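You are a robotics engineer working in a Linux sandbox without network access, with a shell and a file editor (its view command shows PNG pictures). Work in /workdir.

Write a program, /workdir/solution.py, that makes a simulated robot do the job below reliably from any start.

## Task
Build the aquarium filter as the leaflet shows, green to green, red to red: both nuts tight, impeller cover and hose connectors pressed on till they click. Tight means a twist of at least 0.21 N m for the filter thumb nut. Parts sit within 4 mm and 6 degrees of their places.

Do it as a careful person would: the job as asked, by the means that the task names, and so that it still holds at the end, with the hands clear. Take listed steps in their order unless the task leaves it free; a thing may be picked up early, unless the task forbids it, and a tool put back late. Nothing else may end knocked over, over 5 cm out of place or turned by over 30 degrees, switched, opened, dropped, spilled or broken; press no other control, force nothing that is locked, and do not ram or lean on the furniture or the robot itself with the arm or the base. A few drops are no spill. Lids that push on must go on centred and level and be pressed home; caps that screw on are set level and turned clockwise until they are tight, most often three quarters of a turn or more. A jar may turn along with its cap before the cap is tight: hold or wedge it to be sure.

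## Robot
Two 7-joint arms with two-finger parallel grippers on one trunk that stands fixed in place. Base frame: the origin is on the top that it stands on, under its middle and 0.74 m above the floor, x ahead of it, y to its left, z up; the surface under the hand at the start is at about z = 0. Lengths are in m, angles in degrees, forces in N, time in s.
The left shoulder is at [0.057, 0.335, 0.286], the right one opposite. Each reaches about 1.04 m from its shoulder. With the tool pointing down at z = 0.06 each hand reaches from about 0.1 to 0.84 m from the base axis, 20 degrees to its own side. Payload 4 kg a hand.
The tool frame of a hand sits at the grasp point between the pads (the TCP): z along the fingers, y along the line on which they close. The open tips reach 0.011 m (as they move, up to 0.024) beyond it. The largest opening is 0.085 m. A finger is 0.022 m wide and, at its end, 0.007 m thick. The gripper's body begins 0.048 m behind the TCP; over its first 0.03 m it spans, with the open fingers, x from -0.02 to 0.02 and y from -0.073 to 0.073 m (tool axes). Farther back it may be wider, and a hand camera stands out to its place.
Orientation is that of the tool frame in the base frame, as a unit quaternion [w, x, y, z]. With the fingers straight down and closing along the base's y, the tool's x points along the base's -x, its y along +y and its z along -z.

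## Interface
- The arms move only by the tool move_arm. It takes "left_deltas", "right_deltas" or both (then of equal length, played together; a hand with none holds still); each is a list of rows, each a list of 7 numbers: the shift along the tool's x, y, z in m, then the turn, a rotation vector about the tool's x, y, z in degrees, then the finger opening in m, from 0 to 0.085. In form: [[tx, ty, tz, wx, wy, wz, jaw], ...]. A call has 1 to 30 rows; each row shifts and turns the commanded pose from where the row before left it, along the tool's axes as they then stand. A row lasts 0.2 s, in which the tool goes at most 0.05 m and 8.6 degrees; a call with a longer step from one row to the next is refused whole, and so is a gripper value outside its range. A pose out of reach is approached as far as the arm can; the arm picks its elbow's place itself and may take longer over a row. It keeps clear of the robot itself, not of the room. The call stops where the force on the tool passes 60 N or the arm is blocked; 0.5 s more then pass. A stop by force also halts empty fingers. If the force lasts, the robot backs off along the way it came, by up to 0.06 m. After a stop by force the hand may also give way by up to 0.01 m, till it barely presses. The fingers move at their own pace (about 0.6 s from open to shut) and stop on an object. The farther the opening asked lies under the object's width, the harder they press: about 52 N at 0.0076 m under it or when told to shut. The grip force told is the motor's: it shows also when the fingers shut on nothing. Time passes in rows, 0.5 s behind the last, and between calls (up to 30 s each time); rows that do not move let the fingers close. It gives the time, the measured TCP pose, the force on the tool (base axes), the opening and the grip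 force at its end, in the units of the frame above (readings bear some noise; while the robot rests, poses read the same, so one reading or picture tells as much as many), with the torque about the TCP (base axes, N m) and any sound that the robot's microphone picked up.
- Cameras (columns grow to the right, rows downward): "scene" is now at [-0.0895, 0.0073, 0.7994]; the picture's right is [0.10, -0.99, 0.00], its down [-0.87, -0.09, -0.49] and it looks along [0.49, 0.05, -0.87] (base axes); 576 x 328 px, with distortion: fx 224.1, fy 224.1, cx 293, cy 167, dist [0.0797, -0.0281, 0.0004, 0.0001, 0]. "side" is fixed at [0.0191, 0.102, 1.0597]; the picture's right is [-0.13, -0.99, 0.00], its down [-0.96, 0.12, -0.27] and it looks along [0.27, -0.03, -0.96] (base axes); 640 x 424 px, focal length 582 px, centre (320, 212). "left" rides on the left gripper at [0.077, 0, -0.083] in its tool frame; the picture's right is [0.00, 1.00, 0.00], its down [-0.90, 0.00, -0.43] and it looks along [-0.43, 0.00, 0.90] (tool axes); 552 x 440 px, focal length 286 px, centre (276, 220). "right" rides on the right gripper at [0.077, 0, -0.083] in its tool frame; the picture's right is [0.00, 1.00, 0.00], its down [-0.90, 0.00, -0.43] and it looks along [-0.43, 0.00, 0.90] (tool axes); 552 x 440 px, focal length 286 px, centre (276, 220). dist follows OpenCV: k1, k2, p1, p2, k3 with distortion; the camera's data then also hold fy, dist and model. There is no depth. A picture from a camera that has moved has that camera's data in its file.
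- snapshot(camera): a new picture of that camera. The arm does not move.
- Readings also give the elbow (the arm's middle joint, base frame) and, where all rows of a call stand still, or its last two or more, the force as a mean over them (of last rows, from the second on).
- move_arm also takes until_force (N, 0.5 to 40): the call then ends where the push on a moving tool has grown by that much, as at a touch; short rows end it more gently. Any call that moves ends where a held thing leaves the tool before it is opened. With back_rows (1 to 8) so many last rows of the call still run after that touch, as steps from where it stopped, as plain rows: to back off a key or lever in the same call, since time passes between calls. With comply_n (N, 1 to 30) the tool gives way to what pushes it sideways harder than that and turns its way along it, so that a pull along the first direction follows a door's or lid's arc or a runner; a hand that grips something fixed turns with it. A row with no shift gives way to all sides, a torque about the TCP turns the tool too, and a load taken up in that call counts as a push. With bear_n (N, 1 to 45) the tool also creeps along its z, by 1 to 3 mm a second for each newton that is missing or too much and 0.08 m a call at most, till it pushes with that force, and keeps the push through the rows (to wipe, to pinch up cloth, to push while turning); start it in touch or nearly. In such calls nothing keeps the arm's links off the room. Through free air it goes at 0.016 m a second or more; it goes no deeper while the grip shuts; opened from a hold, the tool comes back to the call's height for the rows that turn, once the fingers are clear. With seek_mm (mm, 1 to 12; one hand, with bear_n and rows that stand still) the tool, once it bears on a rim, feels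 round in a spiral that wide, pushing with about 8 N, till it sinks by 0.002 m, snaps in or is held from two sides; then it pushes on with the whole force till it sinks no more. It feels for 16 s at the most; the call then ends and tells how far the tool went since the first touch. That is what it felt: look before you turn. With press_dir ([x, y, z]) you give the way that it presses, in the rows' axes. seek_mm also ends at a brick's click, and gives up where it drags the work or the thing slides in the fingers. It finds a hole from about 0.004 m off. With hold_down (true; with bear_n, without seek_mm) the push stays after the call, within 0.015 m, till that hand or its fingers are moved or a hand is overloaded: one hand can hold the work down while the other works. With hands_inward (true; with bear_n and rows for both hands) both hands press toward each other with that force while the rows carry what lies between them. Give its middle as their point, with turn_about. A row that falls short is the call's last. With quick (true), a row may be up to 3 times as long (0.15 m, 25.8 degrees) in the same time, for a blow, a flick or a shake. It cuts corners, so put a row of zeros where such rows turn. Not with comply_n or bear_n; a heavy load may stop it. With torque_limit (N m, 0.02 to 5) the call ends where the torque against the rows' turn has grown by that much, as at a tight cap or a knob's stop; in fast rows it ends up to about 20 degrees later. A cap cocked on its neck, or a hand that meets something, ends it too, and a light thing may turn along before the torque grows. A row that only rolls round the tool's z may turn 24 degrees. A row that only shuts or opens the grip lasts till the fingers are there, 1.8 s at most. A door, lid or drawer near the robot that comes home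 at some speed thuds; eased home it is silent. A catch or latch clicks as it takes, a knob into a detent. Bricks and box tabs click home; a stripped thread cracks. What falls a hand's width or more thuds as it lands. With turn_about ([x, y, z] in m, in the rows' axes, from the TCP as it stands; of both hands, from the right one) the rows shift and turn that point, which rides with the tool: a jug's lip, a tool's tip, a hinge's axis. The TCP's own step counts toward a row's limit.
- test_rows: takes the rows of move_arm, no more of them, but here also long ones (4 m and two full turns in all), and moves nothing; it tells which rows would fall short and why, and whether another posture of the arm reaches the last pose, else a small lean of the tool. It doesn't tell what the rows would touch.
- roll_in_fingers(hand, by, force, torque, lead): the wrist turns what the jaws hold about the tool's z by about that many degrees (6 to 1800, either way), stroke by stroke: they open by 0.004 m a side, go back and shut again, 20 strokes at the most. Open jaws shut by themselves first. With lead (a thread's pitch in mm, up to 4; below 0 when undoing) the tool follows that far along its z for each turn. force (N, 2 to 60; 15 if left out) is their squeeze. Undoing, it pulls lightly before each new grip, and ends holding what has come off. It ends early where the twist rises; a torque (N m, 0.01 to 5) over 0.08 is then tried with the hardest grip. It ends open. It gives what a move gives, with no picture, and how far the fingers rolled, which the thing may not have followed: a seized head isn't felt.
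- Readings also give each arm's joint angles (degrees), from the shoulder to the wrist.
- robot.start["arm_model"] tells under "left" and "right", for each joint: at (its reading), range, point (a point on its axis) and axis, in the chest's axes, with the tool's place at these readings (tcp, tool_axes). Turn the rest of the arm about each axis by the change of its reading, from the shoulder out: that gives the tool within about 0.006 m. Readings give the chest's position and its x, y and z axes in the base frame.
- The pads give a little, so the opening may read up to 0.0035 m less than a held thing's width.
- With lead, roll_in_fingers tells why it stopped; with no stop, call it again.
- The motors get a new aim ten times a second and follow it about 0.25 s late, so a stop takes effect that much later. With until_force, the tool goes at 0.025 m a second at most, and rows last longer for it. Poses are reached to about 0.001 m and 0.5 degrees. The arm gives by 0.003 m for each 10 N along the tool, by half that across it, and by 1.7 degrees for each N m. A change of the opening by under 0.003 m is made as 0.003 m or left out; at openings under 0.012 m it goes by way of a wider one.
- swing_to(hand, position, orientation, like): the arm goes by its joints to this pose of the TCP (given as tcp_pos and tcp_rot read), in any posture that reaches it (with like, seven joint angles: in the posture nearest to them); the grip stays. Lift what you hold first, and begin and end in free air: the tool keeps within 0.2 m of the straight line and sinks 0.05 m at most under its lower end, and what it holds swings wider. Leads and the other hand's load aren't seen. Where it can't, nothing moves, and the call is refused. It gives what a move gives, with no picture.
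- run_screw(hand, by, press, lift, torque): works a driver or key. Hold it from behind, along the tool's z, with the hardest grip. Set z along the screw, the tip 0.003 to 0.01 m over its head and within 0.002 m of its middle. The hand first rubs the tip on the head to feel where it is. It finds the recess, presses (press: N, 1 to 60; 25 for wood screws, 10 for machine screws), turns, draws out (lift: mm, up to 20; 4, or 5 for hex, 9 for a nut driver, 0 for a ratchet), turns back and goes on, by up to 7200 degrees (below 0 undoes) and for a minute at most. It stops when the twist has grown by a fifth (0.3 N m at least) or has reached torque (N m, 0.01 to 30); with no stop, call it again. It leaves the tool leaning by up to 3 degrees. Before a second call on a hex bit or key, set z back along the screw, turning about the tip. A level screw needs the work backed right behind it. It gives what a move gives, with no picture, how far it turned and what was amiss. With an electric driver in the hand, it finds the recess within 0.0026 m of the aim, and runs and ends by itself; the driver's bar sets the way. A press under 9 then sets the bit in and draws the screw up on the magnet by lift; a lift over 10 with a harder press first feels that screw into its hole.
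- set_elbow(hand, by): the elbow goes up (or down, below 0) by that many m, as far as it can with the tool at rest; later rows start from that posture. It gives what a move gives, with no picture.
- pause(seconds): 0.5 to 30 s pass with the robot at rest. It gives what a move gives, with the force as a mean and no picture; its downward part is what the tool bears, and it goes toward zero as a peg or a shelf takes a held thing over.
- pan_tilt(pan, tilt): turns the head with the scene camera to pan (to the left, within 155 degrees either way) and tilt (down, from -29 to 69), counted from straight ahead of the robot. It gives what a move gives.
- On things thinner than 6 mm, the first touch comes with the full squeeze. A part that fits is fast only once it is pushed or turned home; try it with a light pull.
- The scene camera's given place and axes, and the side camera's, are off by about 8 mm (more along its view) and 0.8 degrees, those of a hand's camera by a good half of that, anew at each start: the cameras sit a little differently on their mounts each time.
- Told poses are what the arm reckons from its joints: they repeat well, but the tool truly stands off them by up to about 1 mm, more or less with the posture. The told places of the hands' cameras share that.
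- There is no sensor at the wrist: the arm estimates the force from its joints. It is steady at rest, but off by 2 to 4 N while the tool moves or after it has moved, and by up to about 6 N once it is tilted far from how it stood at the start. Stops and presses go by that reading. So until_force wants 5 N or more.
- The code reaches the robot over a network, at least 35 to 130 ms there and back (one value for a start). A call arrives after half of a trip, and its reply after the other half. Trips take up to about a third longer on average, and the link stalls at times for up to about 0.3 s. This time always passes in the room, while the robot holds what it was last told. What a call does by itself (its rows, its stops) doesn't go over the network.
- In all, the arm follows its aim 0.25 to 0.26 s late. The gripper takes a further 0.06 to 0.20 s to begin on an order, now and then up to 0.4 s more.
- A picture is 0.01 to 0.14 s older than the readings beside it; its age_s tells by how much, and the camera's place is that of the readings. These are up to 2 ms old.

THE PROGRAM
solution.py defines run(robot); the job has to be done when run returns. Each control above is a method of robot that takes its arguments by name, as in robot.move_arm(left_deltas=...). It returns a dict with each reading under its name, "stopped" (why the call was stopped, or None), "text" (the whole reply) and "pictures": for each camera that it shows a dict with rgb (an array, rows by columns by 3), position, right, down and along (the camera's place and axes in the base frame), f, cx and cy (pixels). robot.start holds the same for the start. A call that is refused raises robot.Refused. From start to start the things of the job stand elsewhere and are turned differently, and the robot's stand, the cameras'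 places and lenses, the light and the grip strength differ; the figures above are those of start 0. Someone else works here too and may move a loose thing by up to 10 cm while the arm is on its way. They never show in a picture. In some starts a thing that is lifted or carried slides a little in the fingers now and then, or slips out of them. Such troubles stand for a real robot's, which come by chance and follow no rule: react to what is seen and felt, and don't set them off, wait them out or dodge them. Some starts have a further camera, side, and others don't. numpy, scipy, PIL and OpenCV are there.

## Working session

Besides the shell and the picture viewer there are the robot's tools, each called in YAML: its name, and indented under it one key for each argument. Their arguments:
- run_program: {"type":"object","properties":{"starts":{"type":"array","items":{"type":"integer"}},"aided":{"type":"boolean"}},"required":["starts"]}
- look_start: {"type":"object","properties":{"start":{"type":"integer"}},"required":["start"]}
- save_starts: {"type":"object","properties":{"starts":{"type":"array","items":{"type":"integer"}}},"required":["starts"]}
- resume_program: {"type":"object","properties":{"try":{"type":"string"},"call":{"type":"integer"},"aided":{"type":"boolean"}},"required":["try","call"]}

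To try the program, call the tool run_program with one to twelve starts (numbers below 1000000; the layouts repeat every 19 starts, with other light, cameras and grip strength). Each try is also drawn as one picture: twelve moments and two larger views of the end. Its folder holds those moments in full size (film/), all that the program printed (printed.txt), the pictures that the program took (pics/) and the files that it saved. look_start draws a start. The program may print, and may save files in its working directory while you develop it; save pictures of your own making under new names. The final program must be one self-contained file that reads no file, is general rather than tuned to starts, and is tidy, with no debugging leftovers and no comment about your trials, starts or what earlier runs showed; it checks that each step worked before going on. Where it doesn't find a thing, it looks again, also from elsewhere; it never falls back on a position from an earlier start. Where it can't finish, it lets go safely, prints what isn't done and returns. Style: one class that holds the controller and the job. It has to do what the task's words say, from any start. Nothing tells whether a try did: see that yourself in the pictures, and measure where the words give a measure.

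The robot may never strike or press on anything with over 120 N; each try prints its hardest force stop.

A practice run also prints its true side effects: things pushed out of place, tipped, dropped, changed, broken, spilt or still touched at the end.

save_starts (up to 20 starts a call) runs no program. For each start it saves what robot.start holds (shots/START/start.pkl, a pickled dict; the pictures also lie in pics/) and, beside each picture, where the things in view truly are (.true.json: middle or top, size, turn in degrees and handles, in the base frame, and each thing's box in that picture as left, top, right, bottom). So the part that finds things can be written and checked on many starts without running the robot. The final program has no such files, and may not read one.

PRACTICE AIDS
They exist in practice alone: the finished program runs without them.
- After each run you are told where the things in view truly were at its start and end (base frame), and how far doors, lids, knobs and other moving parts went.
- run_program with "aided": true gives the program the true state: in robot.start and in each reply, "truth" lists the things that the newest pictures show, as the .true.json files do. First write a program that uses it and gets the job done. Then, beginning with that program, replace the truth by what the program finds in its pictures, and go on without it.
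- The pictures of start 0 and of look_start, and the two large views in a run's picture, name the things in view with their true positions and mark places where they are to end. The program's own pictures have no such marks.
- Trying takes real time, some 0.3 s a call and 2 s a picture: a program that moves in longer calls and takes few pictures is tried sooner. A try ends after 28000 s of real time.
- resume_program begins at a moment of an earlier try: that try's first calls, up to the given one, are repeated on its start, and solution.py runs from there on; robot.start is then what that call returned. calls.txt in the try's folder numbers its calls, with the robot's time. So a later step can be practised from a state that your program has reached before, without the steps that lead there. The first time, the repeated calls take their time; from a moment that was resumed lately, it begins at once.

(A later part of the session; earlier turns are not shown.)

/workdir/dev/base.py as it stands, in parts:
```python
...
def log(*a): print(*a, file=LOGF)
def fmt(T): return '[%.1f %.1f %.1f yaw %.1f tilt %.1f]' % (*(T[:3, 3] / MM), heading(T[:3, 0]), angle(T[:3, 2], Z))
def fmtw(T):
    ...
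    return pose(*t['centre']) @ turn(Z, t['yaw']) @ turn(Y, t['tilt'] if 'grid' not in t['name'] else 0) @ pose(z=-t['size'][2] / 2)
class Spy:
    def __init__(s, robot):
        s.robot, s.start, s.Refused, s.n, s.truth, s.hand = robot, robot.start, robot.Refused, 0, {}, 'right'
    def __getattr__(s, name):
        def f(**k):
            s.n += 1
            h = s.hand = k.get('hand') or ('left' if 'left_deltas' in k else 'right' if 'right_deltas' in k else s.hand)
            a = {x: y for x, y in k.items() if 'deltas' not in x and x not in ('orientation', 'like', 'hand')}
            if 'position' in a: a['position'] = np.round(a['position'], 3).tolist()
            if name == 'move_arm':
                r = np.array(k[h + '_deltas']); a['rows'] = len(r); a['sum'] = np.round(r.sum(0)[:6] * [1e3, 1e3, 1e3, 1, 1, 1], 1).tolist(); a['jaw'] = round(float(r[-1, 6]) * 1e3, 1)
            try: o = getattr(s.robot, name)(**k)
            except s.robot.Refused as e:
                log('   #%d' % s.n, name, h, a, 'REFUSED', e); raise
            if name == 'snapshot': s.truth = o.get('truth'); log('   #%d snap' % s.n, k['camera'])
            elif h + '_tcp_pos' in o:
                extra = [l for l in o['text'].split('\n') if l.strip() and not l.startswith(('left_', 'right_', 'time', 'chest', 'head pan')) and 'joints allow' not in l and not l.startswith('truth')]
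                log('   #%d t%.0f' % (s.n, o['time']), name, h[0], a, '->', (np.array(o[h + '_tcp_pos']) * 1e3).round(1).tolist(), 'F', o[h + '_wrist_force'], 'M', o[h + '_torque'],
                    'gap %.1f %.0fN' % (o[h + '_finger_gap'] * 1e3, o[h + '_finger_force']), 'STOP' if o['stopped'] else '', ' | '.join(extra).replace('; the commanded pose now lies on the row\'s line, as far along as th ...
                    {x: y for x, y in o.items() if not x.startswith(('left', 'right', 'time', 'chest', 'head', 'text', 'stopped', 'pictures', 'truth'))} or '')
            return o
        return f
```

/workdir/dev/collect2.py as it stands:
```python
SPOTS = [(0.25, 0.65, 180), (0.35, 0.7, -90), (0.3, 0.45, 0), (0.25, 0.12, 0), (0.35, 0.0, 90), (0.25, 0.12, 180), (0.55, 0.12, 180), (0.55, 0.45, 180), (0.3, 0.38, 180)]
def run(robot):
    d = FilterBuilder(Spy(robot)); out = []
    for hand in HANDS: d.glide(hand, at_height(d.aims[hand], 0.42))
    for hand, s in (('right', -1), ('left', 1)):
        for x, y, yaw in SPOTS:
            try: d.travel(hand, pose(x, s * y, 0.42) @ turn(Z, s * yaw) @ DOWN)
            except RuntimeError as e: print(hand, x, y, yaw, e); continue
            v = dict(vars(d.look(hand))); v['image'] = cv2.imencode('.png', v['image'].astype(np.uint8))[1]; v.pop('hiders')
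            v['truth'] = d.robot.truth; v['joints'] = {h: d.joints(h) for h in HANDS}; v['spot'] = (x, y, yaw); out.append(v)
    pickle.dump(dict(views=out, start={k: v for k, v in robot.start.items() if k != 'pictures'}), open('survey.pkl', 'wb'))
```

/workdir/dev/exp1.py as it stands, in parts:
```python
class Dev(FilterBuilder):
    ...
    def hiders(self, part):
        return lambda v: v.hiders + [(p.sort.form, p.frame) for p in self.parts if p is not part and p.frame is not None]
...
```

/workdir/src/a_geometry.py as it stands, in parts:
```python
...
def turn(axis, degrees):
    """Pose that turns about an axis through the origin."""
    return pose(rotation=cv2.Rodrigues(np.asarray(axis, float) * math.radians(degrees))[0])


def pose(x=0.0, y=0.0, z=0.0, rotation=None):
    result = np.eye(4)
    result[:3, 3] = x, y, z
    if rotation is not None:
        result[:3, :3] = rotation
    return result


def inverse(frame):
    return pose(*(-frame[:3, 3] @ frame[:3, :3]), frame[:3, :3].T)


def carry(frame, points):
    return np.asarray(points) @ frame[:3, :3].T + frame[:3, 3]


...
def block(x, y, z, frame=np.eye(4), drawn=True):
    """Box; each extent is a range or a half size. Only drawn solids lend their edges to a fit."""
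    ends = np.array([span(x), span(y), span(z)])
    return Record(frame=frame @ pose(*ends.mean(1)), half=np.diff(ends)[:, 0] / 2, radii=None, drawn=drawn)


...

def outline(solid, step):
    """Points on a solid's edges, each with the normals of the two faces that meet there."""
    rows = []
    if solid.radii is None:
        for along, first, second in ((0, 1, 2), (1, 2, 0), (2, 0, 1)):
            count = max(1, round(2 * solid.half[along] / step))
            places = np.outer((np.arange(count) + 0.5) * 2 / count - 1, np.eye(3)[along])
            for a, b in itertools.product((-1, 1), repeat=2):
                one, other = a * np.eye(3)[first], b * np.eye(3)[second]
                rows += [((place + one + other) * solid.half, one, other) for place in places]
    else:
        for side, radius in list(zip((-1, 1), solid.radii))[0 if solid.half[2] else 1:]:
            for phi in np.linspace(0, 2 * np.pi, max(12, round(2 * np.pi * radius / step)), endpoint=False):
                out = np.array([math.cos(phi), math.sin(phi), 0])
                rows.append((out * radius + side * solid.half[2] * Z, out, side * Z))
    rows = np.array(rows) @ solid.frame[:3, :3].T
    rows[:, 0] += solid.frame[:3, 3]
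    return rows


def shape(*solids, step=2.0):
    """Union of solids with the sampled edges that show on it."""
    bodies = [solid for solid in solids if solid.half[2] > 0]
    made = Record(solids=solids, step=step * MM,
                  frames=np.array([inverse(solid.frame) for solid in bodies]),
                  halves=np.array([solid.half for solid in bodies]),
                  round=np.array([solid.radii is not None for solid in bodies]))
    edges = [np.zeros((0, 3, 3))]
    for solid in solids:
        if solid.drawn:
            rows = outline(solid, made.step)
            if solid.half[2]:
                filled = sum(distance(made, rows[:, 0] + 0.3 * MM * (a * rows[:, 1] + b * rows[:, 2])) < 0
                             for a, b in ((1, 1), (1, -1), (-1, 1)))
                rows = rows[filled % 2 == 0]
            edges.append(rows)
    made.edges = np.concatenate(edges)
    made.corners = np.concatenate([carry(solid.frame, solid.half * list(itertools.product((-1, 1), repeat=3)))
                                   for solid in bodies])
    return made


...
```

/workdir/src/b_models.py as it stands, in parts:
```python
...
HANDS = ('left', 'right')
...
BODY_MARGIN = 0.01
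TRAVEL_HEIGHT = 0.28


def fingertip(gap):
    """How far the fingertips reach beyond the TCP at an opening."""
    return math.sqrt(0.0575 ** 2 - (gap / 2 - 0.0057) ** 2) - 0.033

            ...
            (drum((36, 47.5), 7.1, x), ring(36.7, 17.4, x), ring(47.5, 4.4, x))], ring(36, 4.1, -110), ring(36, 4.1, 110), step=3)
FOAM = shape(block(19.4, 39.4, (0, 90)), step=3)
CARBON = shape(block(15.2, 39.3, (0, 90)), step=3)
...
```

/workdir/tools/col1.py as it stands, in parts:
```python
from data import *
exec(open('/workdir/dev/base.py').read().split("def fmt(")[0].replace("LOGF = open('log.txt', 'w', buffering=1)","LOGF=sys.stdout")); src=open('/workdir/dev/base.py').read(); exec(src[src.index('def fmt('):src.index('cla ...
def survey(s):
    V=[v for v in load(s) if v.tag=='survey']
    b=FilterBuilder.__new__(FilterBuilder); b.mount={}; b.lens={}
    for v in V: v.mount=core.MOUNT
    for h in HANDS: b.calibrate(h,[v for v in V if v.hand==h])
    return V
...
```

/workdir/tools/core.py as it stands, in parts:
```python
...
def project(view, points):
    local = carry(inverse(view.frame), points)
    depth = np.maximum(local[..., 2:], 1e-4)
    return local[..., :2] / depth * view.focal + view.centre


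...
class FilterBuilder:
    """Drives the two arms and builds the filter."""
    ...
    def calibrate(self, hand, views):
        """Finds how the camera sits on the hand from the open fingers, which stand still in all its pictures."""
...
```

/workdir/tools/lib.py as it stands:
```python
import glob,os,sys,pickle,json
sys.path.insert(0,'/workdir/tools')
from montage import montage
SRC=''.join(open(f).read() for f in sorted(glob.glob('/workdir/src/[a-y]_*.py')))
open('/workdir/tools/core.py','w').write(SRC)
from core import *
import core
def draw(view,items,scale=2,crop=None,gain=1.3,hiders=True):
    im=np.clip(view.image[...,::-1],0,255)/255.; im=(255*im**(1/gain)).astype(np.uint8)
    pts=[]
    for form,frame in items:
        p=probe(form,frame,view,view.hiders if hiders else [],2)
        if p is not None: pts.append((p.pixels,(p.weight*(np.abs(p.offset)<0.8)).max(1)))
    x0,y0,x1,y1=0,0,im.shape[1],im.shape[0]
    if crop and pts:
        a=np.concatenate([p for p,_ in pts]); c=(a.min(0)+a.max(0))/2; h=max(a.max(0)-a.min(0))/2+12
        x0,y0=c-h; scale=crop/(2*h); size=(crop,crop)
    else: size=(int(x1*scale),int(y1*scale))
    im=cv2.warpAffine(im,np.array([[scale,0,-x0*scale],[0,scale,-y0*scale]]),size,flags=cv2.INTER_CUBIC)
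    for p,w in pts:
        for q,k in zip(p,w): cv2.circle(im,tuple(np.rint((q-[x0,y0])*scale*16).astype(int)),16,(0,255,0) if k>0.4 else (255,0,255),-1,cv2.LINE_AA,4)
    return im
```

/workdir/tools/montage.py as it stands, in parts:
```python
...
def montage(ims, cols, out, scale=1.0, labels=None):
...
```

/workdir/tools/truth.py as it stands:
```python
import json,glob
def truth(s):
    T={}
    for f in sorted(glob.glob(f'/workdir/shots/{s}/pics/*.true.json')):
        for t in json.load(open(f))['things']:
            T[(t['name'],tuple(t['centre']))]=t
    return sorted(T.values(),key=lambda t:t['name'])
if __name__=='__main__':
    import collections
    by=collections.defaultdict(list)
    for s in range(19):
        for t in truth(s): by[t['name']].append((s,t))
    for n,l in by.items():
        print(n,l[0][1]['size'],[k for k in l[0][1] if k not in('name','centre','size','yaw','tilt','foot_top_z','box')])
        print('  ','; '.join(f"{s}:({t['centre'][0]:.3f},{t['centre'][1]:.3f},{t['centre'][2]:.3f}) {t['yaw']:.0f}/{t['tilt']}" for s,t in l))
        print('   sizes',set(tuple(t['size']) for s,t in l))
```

run_program:
  starts: [19,20,21,22,23,24,25,26,27,28]
  aided: true

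```text
start 19: the program ran to its end; ended at 135 s after 58 calls; force stops 0; side effects: none; picture: runs/010_start19/film.png
truly, at the start (base frame, m): filter case middle [0.309, 0.07, 0.06], turned -89.0 degrees; filter impeller middle [0.166, 0.185, 0.022], turned 175.0 degrees; filter grid middle [0.282, 0.359, 0.05], turned -102.0 degrees; filter grid middle [0.273, 0.315, 0.05], turned -102.0 degrees; black filter foam middle [0.45, 0.264, 0.045], turned -62.0 degrees; blue filter foam middle [0.441, 0.169, 0.045], turned -152.0 degrees; carbon cartridge middle [0.456, 0.374, 0.045], turned 159.0 degrees; filter lid middle [0.44, -0.038, 0.028], turned 100.0 degrees; impeller cover middle [0.247, -0.113, 0.017], turned -145.0 degrees; filter thumb nut middle [0.228, -0.203, 0.009], turned 85.0 degrees; filter thumb nut middle [0.262, -0.269, 0.009], turned -164.0 degrees; green hose connector middle [0.367, -0.205, 0.011], turned -158.0 degrees; red hose connector middle [0.211, -0.326, 0.011], turned -21.0 degrees; drip stand middle [0.272, 0.311, 0.013], turned -102.0 degrees; aquarium filter leaflet middle [0.623, 0.018, 0.133], turned -91.0 degrees; fountain crown middle [0.385, 0.468, 0.01], turned -90.0 degrees
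truly, at the end (base frame, m): filter case middle [0.309, 0.07, 0.06], turned -89.0 degrees; filter impeller middle [0.166, 0.185, 0.022], turned 175.0 degrees; filter grid middle [0.282, 0.359, 0.05], turned -102.0 degrees; filter grid middle [0.273, 0.315, 0.05], turned -102.0 degrees; black filter foam middle [0.45, 0.264, 0.045], turned -62.0 degrees; blue filter foam middle [0.441, 0.169, 0.045], turned -152.0 degrees; carbon cartridge middle [0.456, 0.374, 0.045], turned 159.0 degrees; filter lid middle [0.44, -0.038, 0.028], turned 100.0 degrees; impeller cover middle [0.247, -0.113, 0.017], turned -145.0 degrees; filter thumb nut middle [0.228, -0.203, 0.009], turned 85.0 degrees; filter thumb nut middle [0.262, -0.269, 0.009], turned -164.0 degrees; green hose connector middle [0.367, -0.205, 0.011], turned -158.0 degrees; red hose connector middle [0.211, -0.326, 0.011], turned -21.0 degrees; drip stand middle [0.272, 0.311, 0.013], turned -102.0 degrees; medium fountain tier middle [0.28, 0.505, 0.017], turned -90.0 degrees; fountain crown middle [0.385, 0.468, 0.01], turned -90.0 degrees

start 20: the program ran to its end; ended at 136 s after 58 calls; force stops 0; side effects: none; picture: runs/010_start20/film.png
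truly, at the start (base frame, m): filter case middle [0.291, 0.065, 0.06], turned -89.0 degrees; filter impeller middle [0.207, -0.013, 0.022], turned 136.0 degrees; filter grid middle [0.263, 0.361, 0.05], turned -81.0 degrees; filter grid middle [0.27, 0.317, 0.05], turned -81.0 degrees; black filter foam middle [0.406, 0.393, 0.045], turned 120.0 degrees; blue filter foam middle [0.398, 0.157, 0.045], turned 81.0 degrees; carbon cartridge middle [0.11, 0.106, 0.045], turned 48.0 degrees; filter lid middle [0.429, -0.032, 0.028], turned -95.0 degrees; impeller cover middle [0.322, -0.132, 0.017], turned 176.0 degrees; filter thumb nut middle [0.115, -0.02, 0.009], turned 50.0 degrees; filter thumb nut middle [0.387, -0.227, 0.009], turned 167.0 degrees; green hose connector middle [0.053, -0.151, 0.011], turned -51.0 degrees; red hose connector middle [0.112, -0.081, 0.011], turned -179.0 degrees; aquarium filter leaflet middle [0.633, 0.017, 0.133], turned -87.0 degrees; fountain crown middle [0.385, 0.468, 0.01], turned -90.0 degrees; small fountain tier middle [0.405, 0.56, 0.017], turned -90.0 degrees
truly, at the end (base frame, m): filter case middle [0.291, 0.065, 0.06], turned -89.0 degrees; filter impeller middle [0.207, -0.013, 0.022], turned 136.0 degrees; filter grid middle [0.263, 0.361, 0.05], turned -81.0 degrees; filter grid middle [0.27, 0.317, 0.05], turned -81.0 degrees; black filter foam middle [0.406, 0.393, 0.045], turned 120.0 degrees; blue filter foam middle [0.398, 0.157, 0.045], turned 81.0 degrees; carbon cartridge middle [0.11, 0.106, 0.045], turned 48.0 degrees; filter lid middle [0.429, -0.032, 0.028], turned -95.0 degrees; impeller cover middle [0.322, -0.132, 0.017], turned 176.0 degrees; filter thumb nut middle [0.115, -0.02, 0.009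], turned 50.0 degrees; filter thumb nut middle [0.387, -0.227, 0.009], turned 167.0 degrees; green hose connector middle [0.053, -0.151, 0.011], turned -51.0 degrees; red hose connector middle [0.112, -0.081, 0.011], turned -179.0 degrees; drip stand middle [0.271, 0.312, 0.013], turned -81.0 degrees; medium fountain tier middle [0.28, 0.505, 0.017], turned -90.0 degrees; fountain crown middle [0.385, 0.468, 0.01], turned -90.0 degrees

start 21: the program ran to its end; ended at 146 s after 58 calls; force stops 0; side effects: none; picture: runs/010_start21/film.png
truly, at the start (base frame, m): filter case middle [0.059, -0.687, 0.06], turned 64.0 degrees; filter impeller middle [0.227, -0.084, 0.022], turned 83.0 degrees; filter grid middle [0.112, -0.142, 0.05], turned -78.0 degrees; filter grid middle [0.122, -0.186, 0.05], turned -78.0 degrees; black filter foam middle [0.329, -0.08, 0.045], turned -89.0 degrees; blue filter foam middle [0.505, -0.119, 0.045], turned 104.0 degrees; carbon cartridge middle [0.37, -0.295, 0.045], turned 76.0 degrees; filter lid middle [0.397, -0.518, 0.028], turned -94.0 degrees; impeller cover middle [0.176, -0.503, 0.017], turned 56.0 degrees; filter thumb nut middle [0.307, -0.602, 0.009], turned 50.0 degrees; filter thumb nut middle [0.247, -0.677, 0.009], turned -49.0 degrees; green hose connector middle [0.186, -0.413, 0.011], turned 161.0 degrees; red hose connector middle [0.434, -0.691, 0.011], turned -32.0 degrees; aquarium filter leaflet middle [0.575, -0.399, 0.133], turned -91.0 degrees; fountain crown middle [0.335, 0.018, 0.01], turned -90.0 degrees; small fountain tier middle [0.355, 0.11, 0.017], turned -90.0 degrees
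truly, at the end (base frame, m): filter case middle [0.059, -0.687, 0.06], turned 64.0 degrees; filter impeller middle [0.227, -0.084, 0.022], turned 83.0 degrees; filter grid middle [0.112, -0.142, 0.05], turned -78.0 degrees; filter grid middle [0.122, -0.186, 0.05], turned -78.0 degrees; black filter foam middle [0.329, -0.08, 0.045], turned -89.0 degrees; blue filter foam middle [0.505, -0.119, 0.045], turned 104.0 degrees; carbon cartridge middle [0.37, -0.295, 0.045], turned 76.0 degrees; filter lid middle [0.397, -0.518, 0.028], turned -94.0 degrees; impeller cover middle [0.176, -0.503, 0.017], turned 56.0 degrees; filter thumb nut middle [0.307, -0.602, 0.009], turned 50.0 degrees; filter thumb nut middle [0.247, -0.677, 0.009], turned -49.0 degrees; green hose connector middle [0.186, -0.413, 0.011], turned 161.0 degrees; red hose connector middle [0.434, -0.691, 0.011], turned -32.0 degrees; fountain motor base middle [0.27, 0.37, 0.051], turned -90.0 degrees; fountain tower middle [0.37, 0.22, 0.077], turned -90.0 degrees; chocolate fountain leaflet middle [0.581, 0.37, 0.133], turned -90.0 degrees

start 22: the program ran to its end; ended at 141 s after 58 calls; force stops 0; side effects: none; picture: runs/010_start22/film.png
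truly, at the start (base frame, m): filter case middle [0.221, 0.061, 0.06], turned -26.0 degrees; filter impeller middle [0.485, 0.313, 0.022], turned 89.0 degrees; filter grid middle [0.221, 0.334, 0.05], turned -84.0 degrees; filter grid middle [0.226, 0.289, 0.05], turned -84.0 degrees; black filter foam middle [0.38, 0.303, 0.045], turned -95.0 degrees; blue filter foam middle [0.358, 0.196, 0.045], turned -100.0 degrees; carbon cartridge middle [0.477, 0.144, 0.045], turned 28.0 degrees; filter lid middle [0.453, -0.074, 0.028], turned -84.0 degrees; impeller cover middle [0.19, -0.099, 0.017], turned 43.0 degrees; filter thumb nut middle [0.267, -0.111, 0.009], turned 93.0 degrees; filter thumb nut middle [0.318, -0.092, 0.009], turned -2.0 degrees; green hose connector middle [0.157, -0.223, 0.011], turned 59.0 degrees; red hose connector middle [0.355, -0.318, 0.011], turned -43.0 degrees; aquarium filter leaflet middle [0.641, 0.057, 0.133], turned -91.0 degrees; drip stand middle [0.227, 0.285, 0.013], turned -84.0 degrees; fountain crown middle [0.385, 0.468, 0.01], turned -90.0 degrees
truly, at the end (base frame, m): filter case middle [0.221, 0.061, 0.06], turned -26.0 degrees; filter impeller middle [0.485, 0.313, 0.022], turned 89.0 degrees; filter grid middle [0.221, 0.334, 0.05], turned -84.0 degrees; filter grid middle [0.226, 0.289, 0.05], turned -84.0 degrees; black filter foam middle [0.38, 0.303, 0.045], turned -95.0 degrees; blue filter foam middle [0.358, 0.196, 0.045], turned -100.0 degrees; carbon cartridge middle [0.477, 0.144, 0.045], turned 28.0 degrees; filter lid middle [0.453, -0.074, 0.028], turned -84.0 degrees; impeller cover middle [0.19, -0.099, 0.017], turned 43.0 degrees; filter thumb nut middle [0.267, -0.111, 0.009], turned 93.0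 degrees; filter thumb nut middle [0.318, -0.092, 0.009], turned -2.0 degrees; green hose connector middle [0.157, -0.223, 0.011], turned 59.0 degrees; red hose connector middle [0.355, -0.318, 0.011], turned -43.0 degrees; medium fountain tier middle [0.28, 0.505, 0.017], turned -90.0 degrees; fountain crown middle [0.385, 0.468, 0.01], turned -90.0 degrees; drip stand middle [0.227, 0.285, 0.013], turned -84.0 degrees

start 23: the program ran to its end; ended at 141 s after 58 calls; force stops 0; side effects: none; picture: runs/010_start23/film.png
truly, at the start (base frame, m): filter case middle [0.272, -0.103, 0.06], turned -91.0 degrees; filter impeller middle [0.298, 0.055, 0.012], turned 10.0 degrees; filter grid middle [0.248, 0.185, 0.05], turned -55.0 degrees; filter grid middle [0.273, 0.148, 0.05], turned -55.0 degrees; black filter foam middle [0.408, 0.116, 0.045], turned -159.0 degrees; blue filter foam middle [0.488, 0.031, 0.045], turned -165.0 degrees; carbon cartridge middle [0.396, 0.006, 0.045], turned 74.0 degrees; filter lid middle [0.444, -0.19, 0.028], turned -90.0 degrees; impeller cover middle [0.117, -0.234, 0.017], turned 139.0 degrees; filter thumb nut middle [0.337, -0.395, 0.009], turned -172.0 degrees; filter thumb nut middle [0.22, -0.336, 0.009], turned -156.0 degrees; green hose connector middle [0.422, -0.411, 0.012], turned -35.0 degrees; red hose connector middle [0.275, -0.464, 0.011], turned -24.0 degrees; aquarium filter leaflet middle [0.639, -0.115, 0.133], turned -91.0 degrees
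truly, at the end (base frame, m): filter case middle [0.272, -0.103, 0.06], turned -91.0 degrees; filter impeller middle [0.298, 0.055, 0.012], turned 10.0 degrees; filter grid middle [0.248, 0.185, 0.05], turned -55.0 degrees; filter grid middle [0.273, 0.148, 0.05], turned -55.0 degrees; black filter foam middle [0.408, 0.116, 0.045], turned -159.0 degrees; blue filter foam middle [0.488, 0.031, 0.045], turned -165.0 degrees; carbon cartridge middle [0.396, 0.006, 0.045], turned 74.0 degrees; filter lid middle [0.444, -0.19, 0.028], turned -90.0 degrees; impeller cover middle [0.117, -0.234, 0.017], turned 139.0 degrees; filter thumb nut middle [0.337, -0.395, 0.009], turned -172.0 degrees; filter thumb nut middle [0.22, -0.336, 0.009], turned -156.0 degrees; green hose connector middle [0.422, -0.411, 0.012], turned -35.0 degrees; red hose connector middle [0.275, -0.464, 0.011], turned -24.0 degrees; fountain tower middle [0.42, 0.52, 0.077], turned -90.0 degrees; medium fountain tier middle [0.28, 0.355, 0.017], turned -90.0 degrees; small fountain tier middle [0.405, 0.41, 0.017], turned -90.0 degrees

start 24: the program ran to its end; ended at 145 s after 58 calls; force stops 0; side effects: none; picture: runs/010_start24/film.png
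truly, at the start (base frame, m): filter case middle [0.192, -0.03, 0.06], turned -82.0 degrees; filter impeller middle [0.021, 0.163, 0.022], turned -97.0 degrees; filter grid middle [0.219, 0.234, 0.05], turned -106.0 degrees; filter grid middle [0.206, 0.191, 0.05], turned -106.0 degrees; black filter foam middle [0.397, 0.201, 0.045], turned 109.0 degrees; blue filter foam middle [0.298, 0.34, 0.045], turned 121.0 degrees; carbon cartridge middle [0.321, 0.033, 0.045], turned -97.0 degrees; filter lid middle [0.352, -0.132, 0.028], turned -89.0 degrees; impeller cover middle [0.073, -0.12, 0.017], turned 110.0 degrees; filter thumb nut middle [0.175, -0.225, 0.009], turned 77.0 degrees; filter thumb nut middle [0.286, -0.303, 0.009], turned -136.0 degrees; green hose connector middle [0.064, -0.232, 0.011], turned -13.0 degrees; red hose connector middle [0.223, -0.317, 0.011], turned 170.0 degrees; aquarium filter leaflet middle [0.533, -0.06, 0.133], turned -88.0 degrees; mailer leaflet middle [0.761, -0.07, 0.133], turned 90.0 degrees
truly, at the end (base frame, m): filter case middle [0.192, -0.03, 0.06], turned -82.0 degrees; filter impeller middle [0.021, 0.163, 0.022], turned -97.0 degrees; filter grid middle [0.219, 0.234, 0.05], turned -106.0 degrees; filter grid middle [0.206, 0.191, 0.05], turned -106.0 degrees; black filter foam middle [0.397, 0.201, 0.045], turned 109.0 degrees; blue filter foam middle [0.298, 0.34, 0.045], turned 121.0 degrees; carbon cartridge middle [0.321, 0.033, 0.045], turned -97.0 degrees; filter lid middle [0.352, -0.132, 0.028], turned -89.0 degrees; impeller cover middle [0.073, -0.12, 0.017], turned 110.0 degrees; filter thumb nut middle [0.175, -0.225, 0.009], turned 77.0 degrees; filter thumb nut middle [0.286, -0.303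, 0.009], turned -136.0 degrees; green hose connector middle [0.064, -0.232, 0.011], turned -13.0 degrees; red hose connector middle [0.223, -0.317, 0.011], turned 170.0 degrees; fountain crown middle [0.285, 0.418, 0.01], turned -90.0 degrees; small fountain tier middle [0.305, 0.51, 0.017], turned -90.0 degrees; medium fountain tier middle [0.18, 0.455, 0.017], turned -90.0 degrees

start 25: the program ran to its end; ended at 135 s after 58 calls; force stops 0; side effects: none; picture: runs/010_start25/film.png
truly, at the start (base frame, m): filter case middle [0.298, -0.017, 0.06], turned -97.0 degrees; filter impeller middle [0.155, 0.107, 0.022], turned 110.0 degrees; filter grid middle [0.243, 0.319, 0.05], turned -102.0 degrees; filter grid middle [0.233, 0.275, 0.05], turned -102.0 degrees; black filter foam middle [0.464, 0.392, 0.045], turned 71.0 degrees; blue filter foam middle [0.397, 0.184, 0.045], turned -12.0 degrees; carbon cartridge middle [0.148, -0.015, 0.045], turned 120.0 degrees; filter lid middle [0.439, -0.056, 0.028], turned 89.0 degrees; impeller cover middle [0.06, -0.078, 0.017], turned -101.0 degrees; filter thumb nut middle [0.329, 0.142, 0.009], turned 4.0 degrees; filter thumb nut middle [0.308, -0.199, 0.009], turned 27.0 degrees; green hose connector middle [0.319, -0.266, 0.011], turned -160.0 degrees; red hose connector middle [0.367, -0.332, 0.011], turned 140.0 degrees; aquarium filter leaflet middle [0.625, -0.022, 0.133], turned -86.0 degrees; drip stand middle [0.232, 0.27, 0.013], turned -102.0 degrees; fountain crown middle [0.385, 0.418, 0.01], turned -90.0 degrees
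truly, at the end (base frame, m): filter case middle [0.298, -0.017, 0.06], turned -97.0 degrees; filter impeller middle [0.155, 0.107, 0.022], turned 110.0 degrees; filter grid middle [0.243, 0.319, 0.05], turned -102.0 degrees; filter grid middle [0.233, 0.275, 0.05], turned -102.0 degrees; black filter foam middle [0.464, 0.392, 0.045], turned 71.0 degrees; blue filter foam middle [0.397, 0.184, 0.045], turned -12.0 degrees; carbon cartridge middle [0.148, -0.015, 0.045], turned 120.0 degrees; filter lid middle [0.439, -0.056, 0.028], turned 89.0 degrees; impeller cover middle [0.06, -0.078, 0.017], turned -101.0 degrees; filter thumb nut middle [0.329, 0.142, 0.009], turned 4.0 degrees; filter thumb nut middle [0.308, -0.199, 0.009], turned 27.0 degrees; green hose connector middle [0.319, -0.266, 0.011], turned -160.0 degrees; red hose connector middle [0.367, -0.332, 0.011], turned 140.0 degrees; medium fountain tier middle [0.28, 0.455, 0.017], turned -90.0 degrees; fountain crown middle [0.385, 0.418, 0.01], turned -90.0 degrees; drip stand middle [0.232, 0.27, 0.013], turned -102.0 degrees

start 26: the program ran to its end; ended at 137 s after 58 calls; force stops 0; side effects: none; picture: runs/010_start26/film.png
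truly, at the start (base frame, m): filter case middle [0.282, -0.038, 0.06], turned -89.0 degrees; filter impeller middle [0.286, 0.234, 0.022], turned -158.0 degrees; filter grid middle [0.156, 0.25, 0.05], turned -62.0 degrees; filter grid middle [0.177, 0.211, 0.05], turned -62.0 degrees; black filter foam middle [0.411, 0.242, 0.045], turned 74.0 degrees; blue filter foam middle [0.404, 0.138, 0.045], turned -95.0 degrees; carbon cartridge middle [0.473, 0.048, 0.045], turned 103.0 degrees; filter lid middle [0.432, -0.126, 0.028], turned 72.0 degrees; impeller cover middle [0.094, -0.069, 0.017], turned 65.0 degrees; filter thumb nut middle [0.179, -0.131, 0.009], turned -26.0 degrees; filter thumb nut middle [0.409, -0.323, 0.009], turned -124.0 degrees; green hose connector middle [0.23, -0.267, 0.011], turned -34.0 degrees; red hose connector middle [0.159, -0.298, 0.011], turned -64.0 degrees; aquarium filter leaflet middle [0.631, -0.032, 0.133], turned -91.0 degrees; fountain crown middle [0.385, 0.368, 0.01], turned -90.0 degrees; mailer leaflet middle [0.861, -0.12, 0.133], turned 90.0 degrees
truly, at the end (base frame, m): filter case middle [0.282, -0.038, 0.06], turned -89.0 degrees; filter impeller middle [0.286, 0.234, 0.022], turned -158.0 degrees; filter grid middle [0.156, 0.25, 0.05], turned -62.0 degrees; filter grid middle [0.177, 0.211, 0.05], turned -62.0 degrees; black filter foam middle [0.411, 0.242, 0.045], turned 74.0 degrees; blue filter foam middle [0.404, 0.138, 0.045], turned -95.0 degrees; carbon cartridge middle [0.473, 0.048, 0.045], turned 103.0 degrees; filter lid middle [0.432, -0.126, 0.028], turned 72.0 degrees; impeller cover middle [0.094, -0.069, 0.017], turned 65.0 degrees; filter thumb nut middle [0.179, -0.131, 0.009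], turned -26.0 degrees; filter thumb nut middle [0.409, -0.323, 0.009], turned -124.0 degrees; green hose connector middle [0.23, -0.267, 0.011], turned -34.0 degrees; red hose connector middle [0.159, -0.298, 0.011], turned -64.0 degrees; medium fountain tier middle [0.28, 0.405, 0.017], turned -90.0 degrees; fountain crown middle [0.385, 0.368, 0.01], turned -90.0 degrees; fountain tower middle [0.42, 0.57, 0.077], turned -90.0 degrees

start 27: the program ran to its end; ended at 142 s after 58 calls; force stops 0; side effects: none; picture: runs/010_start27/film.png
truly, at the start (base frame, m): filter case middle [0.177, -0.155, 0.06], turned -108.0 degrees; filter impeller middle [0.402, 0.121, 0.022], turned 111.0 degrees; filter grid middle [0.238, 0.185, 0.05], turned -86.0 degrees; filter grid middle [0.242, 0.14, 0.05], turned -86.0 degrees; black filter foam middle [0.115, 0.051, 0.045], turned -23.0 degrees; blue filter foam middle [0.399, -0.051, 0.045], turned 6.0 degrees; carbon cartridge middle [0.412, 0.194, 0.045], turned -78.0 degrees; filter lid middle [0.382, -0.266, 0.028], turned -79.0 degrees; impeller cover middle [0.14, -0.344, 0.017], turned 90.0 degrees; filter thumb nut middle [0.21, -0.33, 0.009], turned -49.0 degrees; filter thumb nut middle [0.264, -0.363, 0.009], turned -25.0 degrees; green hose connector middle [0.166, -0.449, 0.011], turned -124.0 degrees; red hose connector middle [0.292, -0.422, 0.011], turned -4.0 degrees; aquarium filter leaflet middle [0.579, -0.073, 0.133], turned -91.0 degrees; drip stand middle [0.242, 0.136, 0.013], turned -86.0 degrees
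truly, at the end (base frame, m): filter case middle [0.177, -0.155, 0.06], turned -108.0 degrees; filter impeller middle [0.402, 0.121, 0.022], turned 111.0 degrees; filter grid middle [0.238, 0.185, 0.05], turned -86.0 degrees; filter grid middle [0.242, 0.14, 0.05], turned -86.0 degrees; black filter foam middle [0.115, 0.051, 0.045], turned -23.0 degrees; blue filter foam middle [0.399, -0.051, 0.045], turned 6.0 degrees; carbon cartridge middle [0.412, 0.194, 0.045], turned -78.0 degrees; filter lid middle [0.382, -0.266, 0.028], turned -79.0 degrees; impeller cover middle [0.14, -0.344, 0.017], turned 90.0 degrees; filter thumb nut middle [0.21, -0.33, 0.009], turned -49.0 degrees; filter thumb nut middle [0.264, -0.363, 0.009], turned -25.0 degrees; green hose connector middle [0.166, -0.449, 0.011], turned -124.0 degrees; red hose connector middle [0.292, -0.422, 0.011], turned -4.0 degrees; fountain tower middle [0.37, 0.52, 0.077], turned -90.0 degrees; small fountain tier middle [0.355, 0.41, 0.017], turned -90.0 degrees; medium fountain tier middle [0.23, 0.355, 0.017], turned -90.0 degrees

start 28: the program ran to its end; ended at 142 s after 58 calls; force stops 0; side effects: none; picture: runs/010_start28/film.png
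truly, at the start (base frame, m): filter case middle [0.299, -0.121, 0.06], turned -80.0 degrees; filter impeller middle [0.254, 0.103, 0.022], turned 56.0 degrees; filter grid middle [0.209, 0.263, 0.05], turned -70.0 degrees; filter grid middle [0.225, 0.221, 0.05], turned -70.0 degrees; black filter foam middle [0.535, 0.236, 0.045], turned -95.0 degrees; blue filter foam middle [0.37, 0.19, 0.045], turned 131.0 degrees; carbon cartridge middle [0.446, 0.037, 0.045], turned -48.0 degrees; filter lid middle [0.446, -0.154, 0.028], turned -89.0 degrees; impeller cover middle [0.113, 0.016, 0.017], turned 139.0 degrees; filter thumb nut middle [0.161, -0.129, 0.009], turned 171.0 degrees; filter thumb nut middle [0.344, -0.298, 0.009], turned 164.0 degrees; green hose connector middle [0.268, -0.325, 0.011], turned -79.0 degrees; red hose connector middle [0.27, -0.425, 0.011], turned 97.0 degrees; aquarium filter leaflet middle [0.627, -0.113, 0.133], turned -85.0 degrees
truly, at the end (base frame, m): filter case middle [0.299, -0.121, 0.06], turned -80.0 degrees; filter impeller middle [0.254, 0.103, 0.022], turned 56.0 degrees; filter grid middle [0.209, 0.263, 0.05], turned -70.0 degrees; filter grid middle [0.225, 0.221, 0.05], turned -70.0 degrees; black filter foam middle [0.535, 0.236, 0.045], turned -95.0 degrees; blue filter foam middle [0.37, 0.19, 0.045], turned 131.0 degrees; carbon cartridge middle [0.446, 0.037, 0.045], turned -48.0 degrees; filter lid middle [0.446, -0.154, 0.028], turned -89.0 degrees; impeller cover middle [0.113, 0.016, 0.017], turned 139.0 degrees; filter thumb nut middle [0.161, -0.129, 0.009], turned 171.0 degrees; filter thumb nut middle [0.344, -0.298, 0.009], turned 164.0 degrees; green hose connector middle [0.268, -0.325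, 0.011], turned -79.0 degrees; red hose connector middle [0.27, -0.425, 0.011], turned 97.0 degrees; medium fountain tier middle [0.28, 0.405, 0.017], turned -90.0 degrees; fountain crown middle [0.385, 0.368, 0.01], turned -90.0 degrees; fountain tower middle [0.42, 0.57, 0.077], turned -90.0 degrees
```

```bash
cd /workdir
python3 - <<'E'
import re
s=open('/workdir/src/b_models.py').read()
s=s.replace("FOAM = shape(block(19.4, 39.4, (0, 90)), step=3)","FOAM = shape(block(18.9, 38.9, (0.3, 89.3)), step=3)")
s=s.replace("TRAVEL_HEIGHT = 0.28\n","TRAVEL_HEIGHT = 0.28\nWOOD, DARK, PALE, RED, ORANGE, YELLOW, GREEN, TEAL, BLUE = 2 ** np.arange(9)\nWOOD_COLOUR = np.array([205, 160, 95], np.float32)\nCELL = 0.004\nMAP_CORNER, MAP_SIZE = np.array([-0.16, -0.96]), (240, 480)\n")
open('/workdir/src/b_models.py','w').write(s)
E
cat > src/d_find.py <<'E'


# ---------------------------------------------------------------- finding things by their colours

def table_balance(images):
    """Gains that bring the table, which fills most of the pictures, to its usual colour."""
    pixels = np.concatenate([image[::4, ::4].reshape(-1, 3) for image in images])
    hue, strength, value = cv2.cvtColor(pixels[None] / 255, cv2.COLOR_RGB2HSV)[0].T
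    return WOOD_COLOUR / np.median(pixels[(abs(hue - 35) < 12) & (abs(strength - 0.55) < 0.25) & (value > 0.25)], 0)


def colours_in(image):
    """The class of each pixel of a balanced picture."""
    hue, strength, value = cv2.split(cv2.cvtColor(cv2.GaussianBlur(image, (0, 0), 0.6) / 255, cv2.COLOR_RGB2HSV))
    vivid = strength > 1.1 - 0.42 * value
    rules = ((DARK, value < 0.2),
             (BLUE, (abs(hue - 212) < 17) & (strength > 0.55) & (strength * value > 0.22)),
             (GREEN, (abs(hue - 122) < 30) & (strength > 0.4)),
             (TEAL, (abs(hue - 168) < 20) & (strength > 0.2)),
             (RED, (abs(hue - 188) > 175) & (strength > 0.4)),
             (ORANGE, (strength > 0.5) & (hue < np.where(vivid, 33, 26))),
             (YELLOW, (abs(hue - 52) < 11) & vivid),
             (WOOD, (abs(hue - 40) < 20) & (strength > np.maximum(0.28, 0.85 - value))),
             (DARK, value < 0.37))
    return np.select([rule for _, rule in rules], [colour for colour, _ in rules], PALE).astype(np.uint16)


def silhouette(view, form, frame):
    """Which pixels a posed shape covers."""
    mask = np.zeros(view.image.shape[:2], np.uint8)
    for solid in form.solids:
        points = carry(frame, outline(solid, 0.01)[:, 0] if solid.radii is not None else corners(solid))
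        if (carry(inverse(view.frame), points)[:, 2] > 0.005).all():
            cv2.fillConvexPoly(mask, cv2.convexHull(np.rint(project(view, points)).astype(np.int32)), 1)
    return mask


def grown(mask, pixels):
    return cv2.dilate(mask.astype(np.uint8), np.ones((2 * pixels + 1,) * 2, np.uint8)) > 0


def level_map(view, values, height):
    """What a picture shows of a level plane, on the grid of the table's map; zero where it shows nothing."""
    plane = np.array([[CELL, 0, MAP_CORNER[0]], [0, CELL, MAP_CORNER[1]], [0, 0, height], [0, 0, 1]])
    lens = np.array([[view.focal, 0, view.centre[0]], [0, view.focal, view.centre[1]], [0, 0, 1]])
    homography = lens @ (inverse(view.frame) @ plane)[:3]
    ahead = np.add.outer(np.arange(MAP_SIZE[1]) * homography[2, 1], np.arange(MAP_SIZE[0]) * homography[2, 0])
    flags = cv2.INTER_NEAREST | cv2.WARP_INVERSE_MAP
    return cv2.warpPerspective(values, homography, MAP_SIZE, flags=flags) * (ahead + homography[2, 2] > 0)


def votes(views, colours, height):
    """For each cell of a level plane, the share of the views that show one of the colours there."""
    shown = np.array([level_map(view, view.colours, height) for view in views])
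    return (((shown & colours) > 0).sum(0) / ((shown > 0).sum(0) + 0.3)).astype(np.float32)


def guesses(sort, rest, views):
    """Poses at which the cuts through a resting part lie on its colours and the space round them does not."""
    points = carry(rest, sort.skin)
    reach = round(np.linalg.norm(points[:, :2], axis=1).max() / CELL) + 4
    cuts = []
    for height in np.quantile(points[:, 2], (0.15, 0.85)):
        cut = np.zeros((2 * reach + 1,) * 2, np.float32)
        near = points[np.abs(points[:, 2] - height) < 0.006, :2]
        cv2.fillConvexPoly(cut, cv2.convexHull(np.rint(16 * (near / CELL + reach)).astype(np.int32)), 1, shift=4)
        around = grown(cut, 3) & ~grown(cut, 1)
        cuts.append((votes(views, sort.colours, height), (cut / cut.sum() - 0.7 * around / around.sum()).astype(np.float32)))
    yaws = np.arange(0, 360, 10 if reach < 20 else 5)
    scores = np.array([sum(cv2.filter2D(level, -1, cv2.warpAffine(cut, cv2.getRotationMatrix2D((reach, reach), -yaw, 1.0), cut.shape))
                           for level, cut in cuts) for yaw in yaws.astype(float)]) / len(cuts)
    best = scores.max(0)
    peaks = np.argwhere((best == cv2.dilate(best, np.ones((7, 7)))) & (best > 0.25))
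    frames = []
    for row, column in sorted(peaks, key=lambda peak: -best[tuple(peak)])[:8]:
        yaw = yaws[scores[:, row, column].argmax()]
        place = pose(*MAP_CORNER + CELL * np.array([column, row]))
        frames += [(best[row, column], place @ turn(Z, yaw + more) @ rest) for more in (0, 180)]
    return frames


def fill(sort, frame, views):
    """Share of a posed part, and of its marks, that the views show in the right colours; zero if they do not show it."""
    shares = []
    for colours, points in sort.marks:
        shown = np.concatenate([sample_nearest(view.colours, project(view, carry(frame, points))) for view in views])
        shares.append(((shown & colours) > 0).sum() / max(1, (shown > 0).sum()))
    return np.mean(shares)


def sample_nearest(image, pixels):
    return cv2.remap(image, pixels[None].astype(np.float32), None, cv2.INTER_NEAREST)[0]
E
python3 - <<'E'
s=open('/workdir/src/a_geometry.py').read()
s=s.replace('''def outline(solid, step):''','''def corners(solid):
    return carry(solid.frame, solid.half * list(itertools.product((-1, 1), repeat=3)))


def outline(solid, step):''')
s=s.replace('''    made.corners = np.concatenate([carry(solid.frame, solid.half * list(itertools.product((-1, 1), repeat=3)))
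                                   for solid in bodies])
''','''    made.corners = np.concatenate([corners(solid) for solid in bodies])
''')
open('/workdir/src/a_geometry.py','w').write(s)
E
cat > tools/data2.py <<'E'
from lib import *
from truth import truth
_src=open('/workdir/dev/base.py').read(); exec(_src[_src.index('def fmt('):_src.index('class Spy')])
np.set_printoptions(suppress=True,linewidth=200,precision=2)
def path(s): return glob.glob(f'/workdir/runs/*_start{s}/survey.pkl')[-1]
def load(s):
    d=pickle.load(open(path(s),'rb')); V=[]
    for e in d['views']:
        v=Record(**e); v.image=cv2.imdecode(v.image,1).astype(np.float32); V.append(v)
    b=FilterBuilder(Record(start=d['start'])); 
    for h in HANDS:
        vs=[v for v in V if v.hand==h]; b.calibrate(h,vs)
    T={(t['name'],tuple(np.round(t['centre'],2))):t for v in V for t in v.truth}
    return b,V,list(T.values())
PAL={0:(255,0,255),1:(120,170,200),2:(30,30,30),4:(255,255,255),8:(0,0,255),16:(0,120,255),32:(0,255,255),64:(0,200,0),128:(160,160,0),256:(255,60,0)}
def paint(c):
    im=np.zeros(c.shape+(3,),np.uint8)
    for k,col in PAL.items(): im[c==k]=col
    return im
E
cat > /tmp/m.py <<'E'
import sys; sys.path.insert(0,'/workdir/tools')
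from data2 import *
ims=[]
for s,idx in ((19,(3,6,14)),(24,(5,14,15)),(27,(3,5,12))):
    b,V,T=load(s); print([(v.hand[0],v.spot) for v in V] if s==19 else len(V))
    for i in idx:
        v=V[i]; g=table_balance([w.image for w in V if w.hand==v.hand]); c=colours_in(v.image*g)
        c[grown(silhouette(v,*v.hiders[0]),3)]=0
        ims.append(np.vstack([np.clip(v.image*g,0,255)[...,::-1].astype(np.uint8),paint(c)]))
montage(ims,5,'/workdir/view/a.png',0.72)
E
python3 /tmp/m.py
```

```text
[('r', (0.25, 0.65, 180)), ('r', (0.35, 0.7, -90)), ('r', (0.3, 0.45, 0)), ('r', (0.25, 0.12, 0)), ('r', (0.35, 0.0, 90)), ('r', (0.25, 0.12, 180)), ('r', (0.55, 0.12, 180)), ('r', (0.55, 0.45, 180)), ('r', (0.3, 0.38, 180)), ('l', (0.25, 0.65, 180)), ('l', (0.35, 0.7, -90)), ('l', (0.3, 0.45, 0)), ('l', (0.25, 0.12, 0)), ('l', (0.35, 0.0, 90)), ('l', (0.25, 0.12, 180)), ('l', (0.55, 0.12, 180)), ('l', (0.55, 0.45, 180)), ('l', (0.3, 0.38, 180))]
18
18
```

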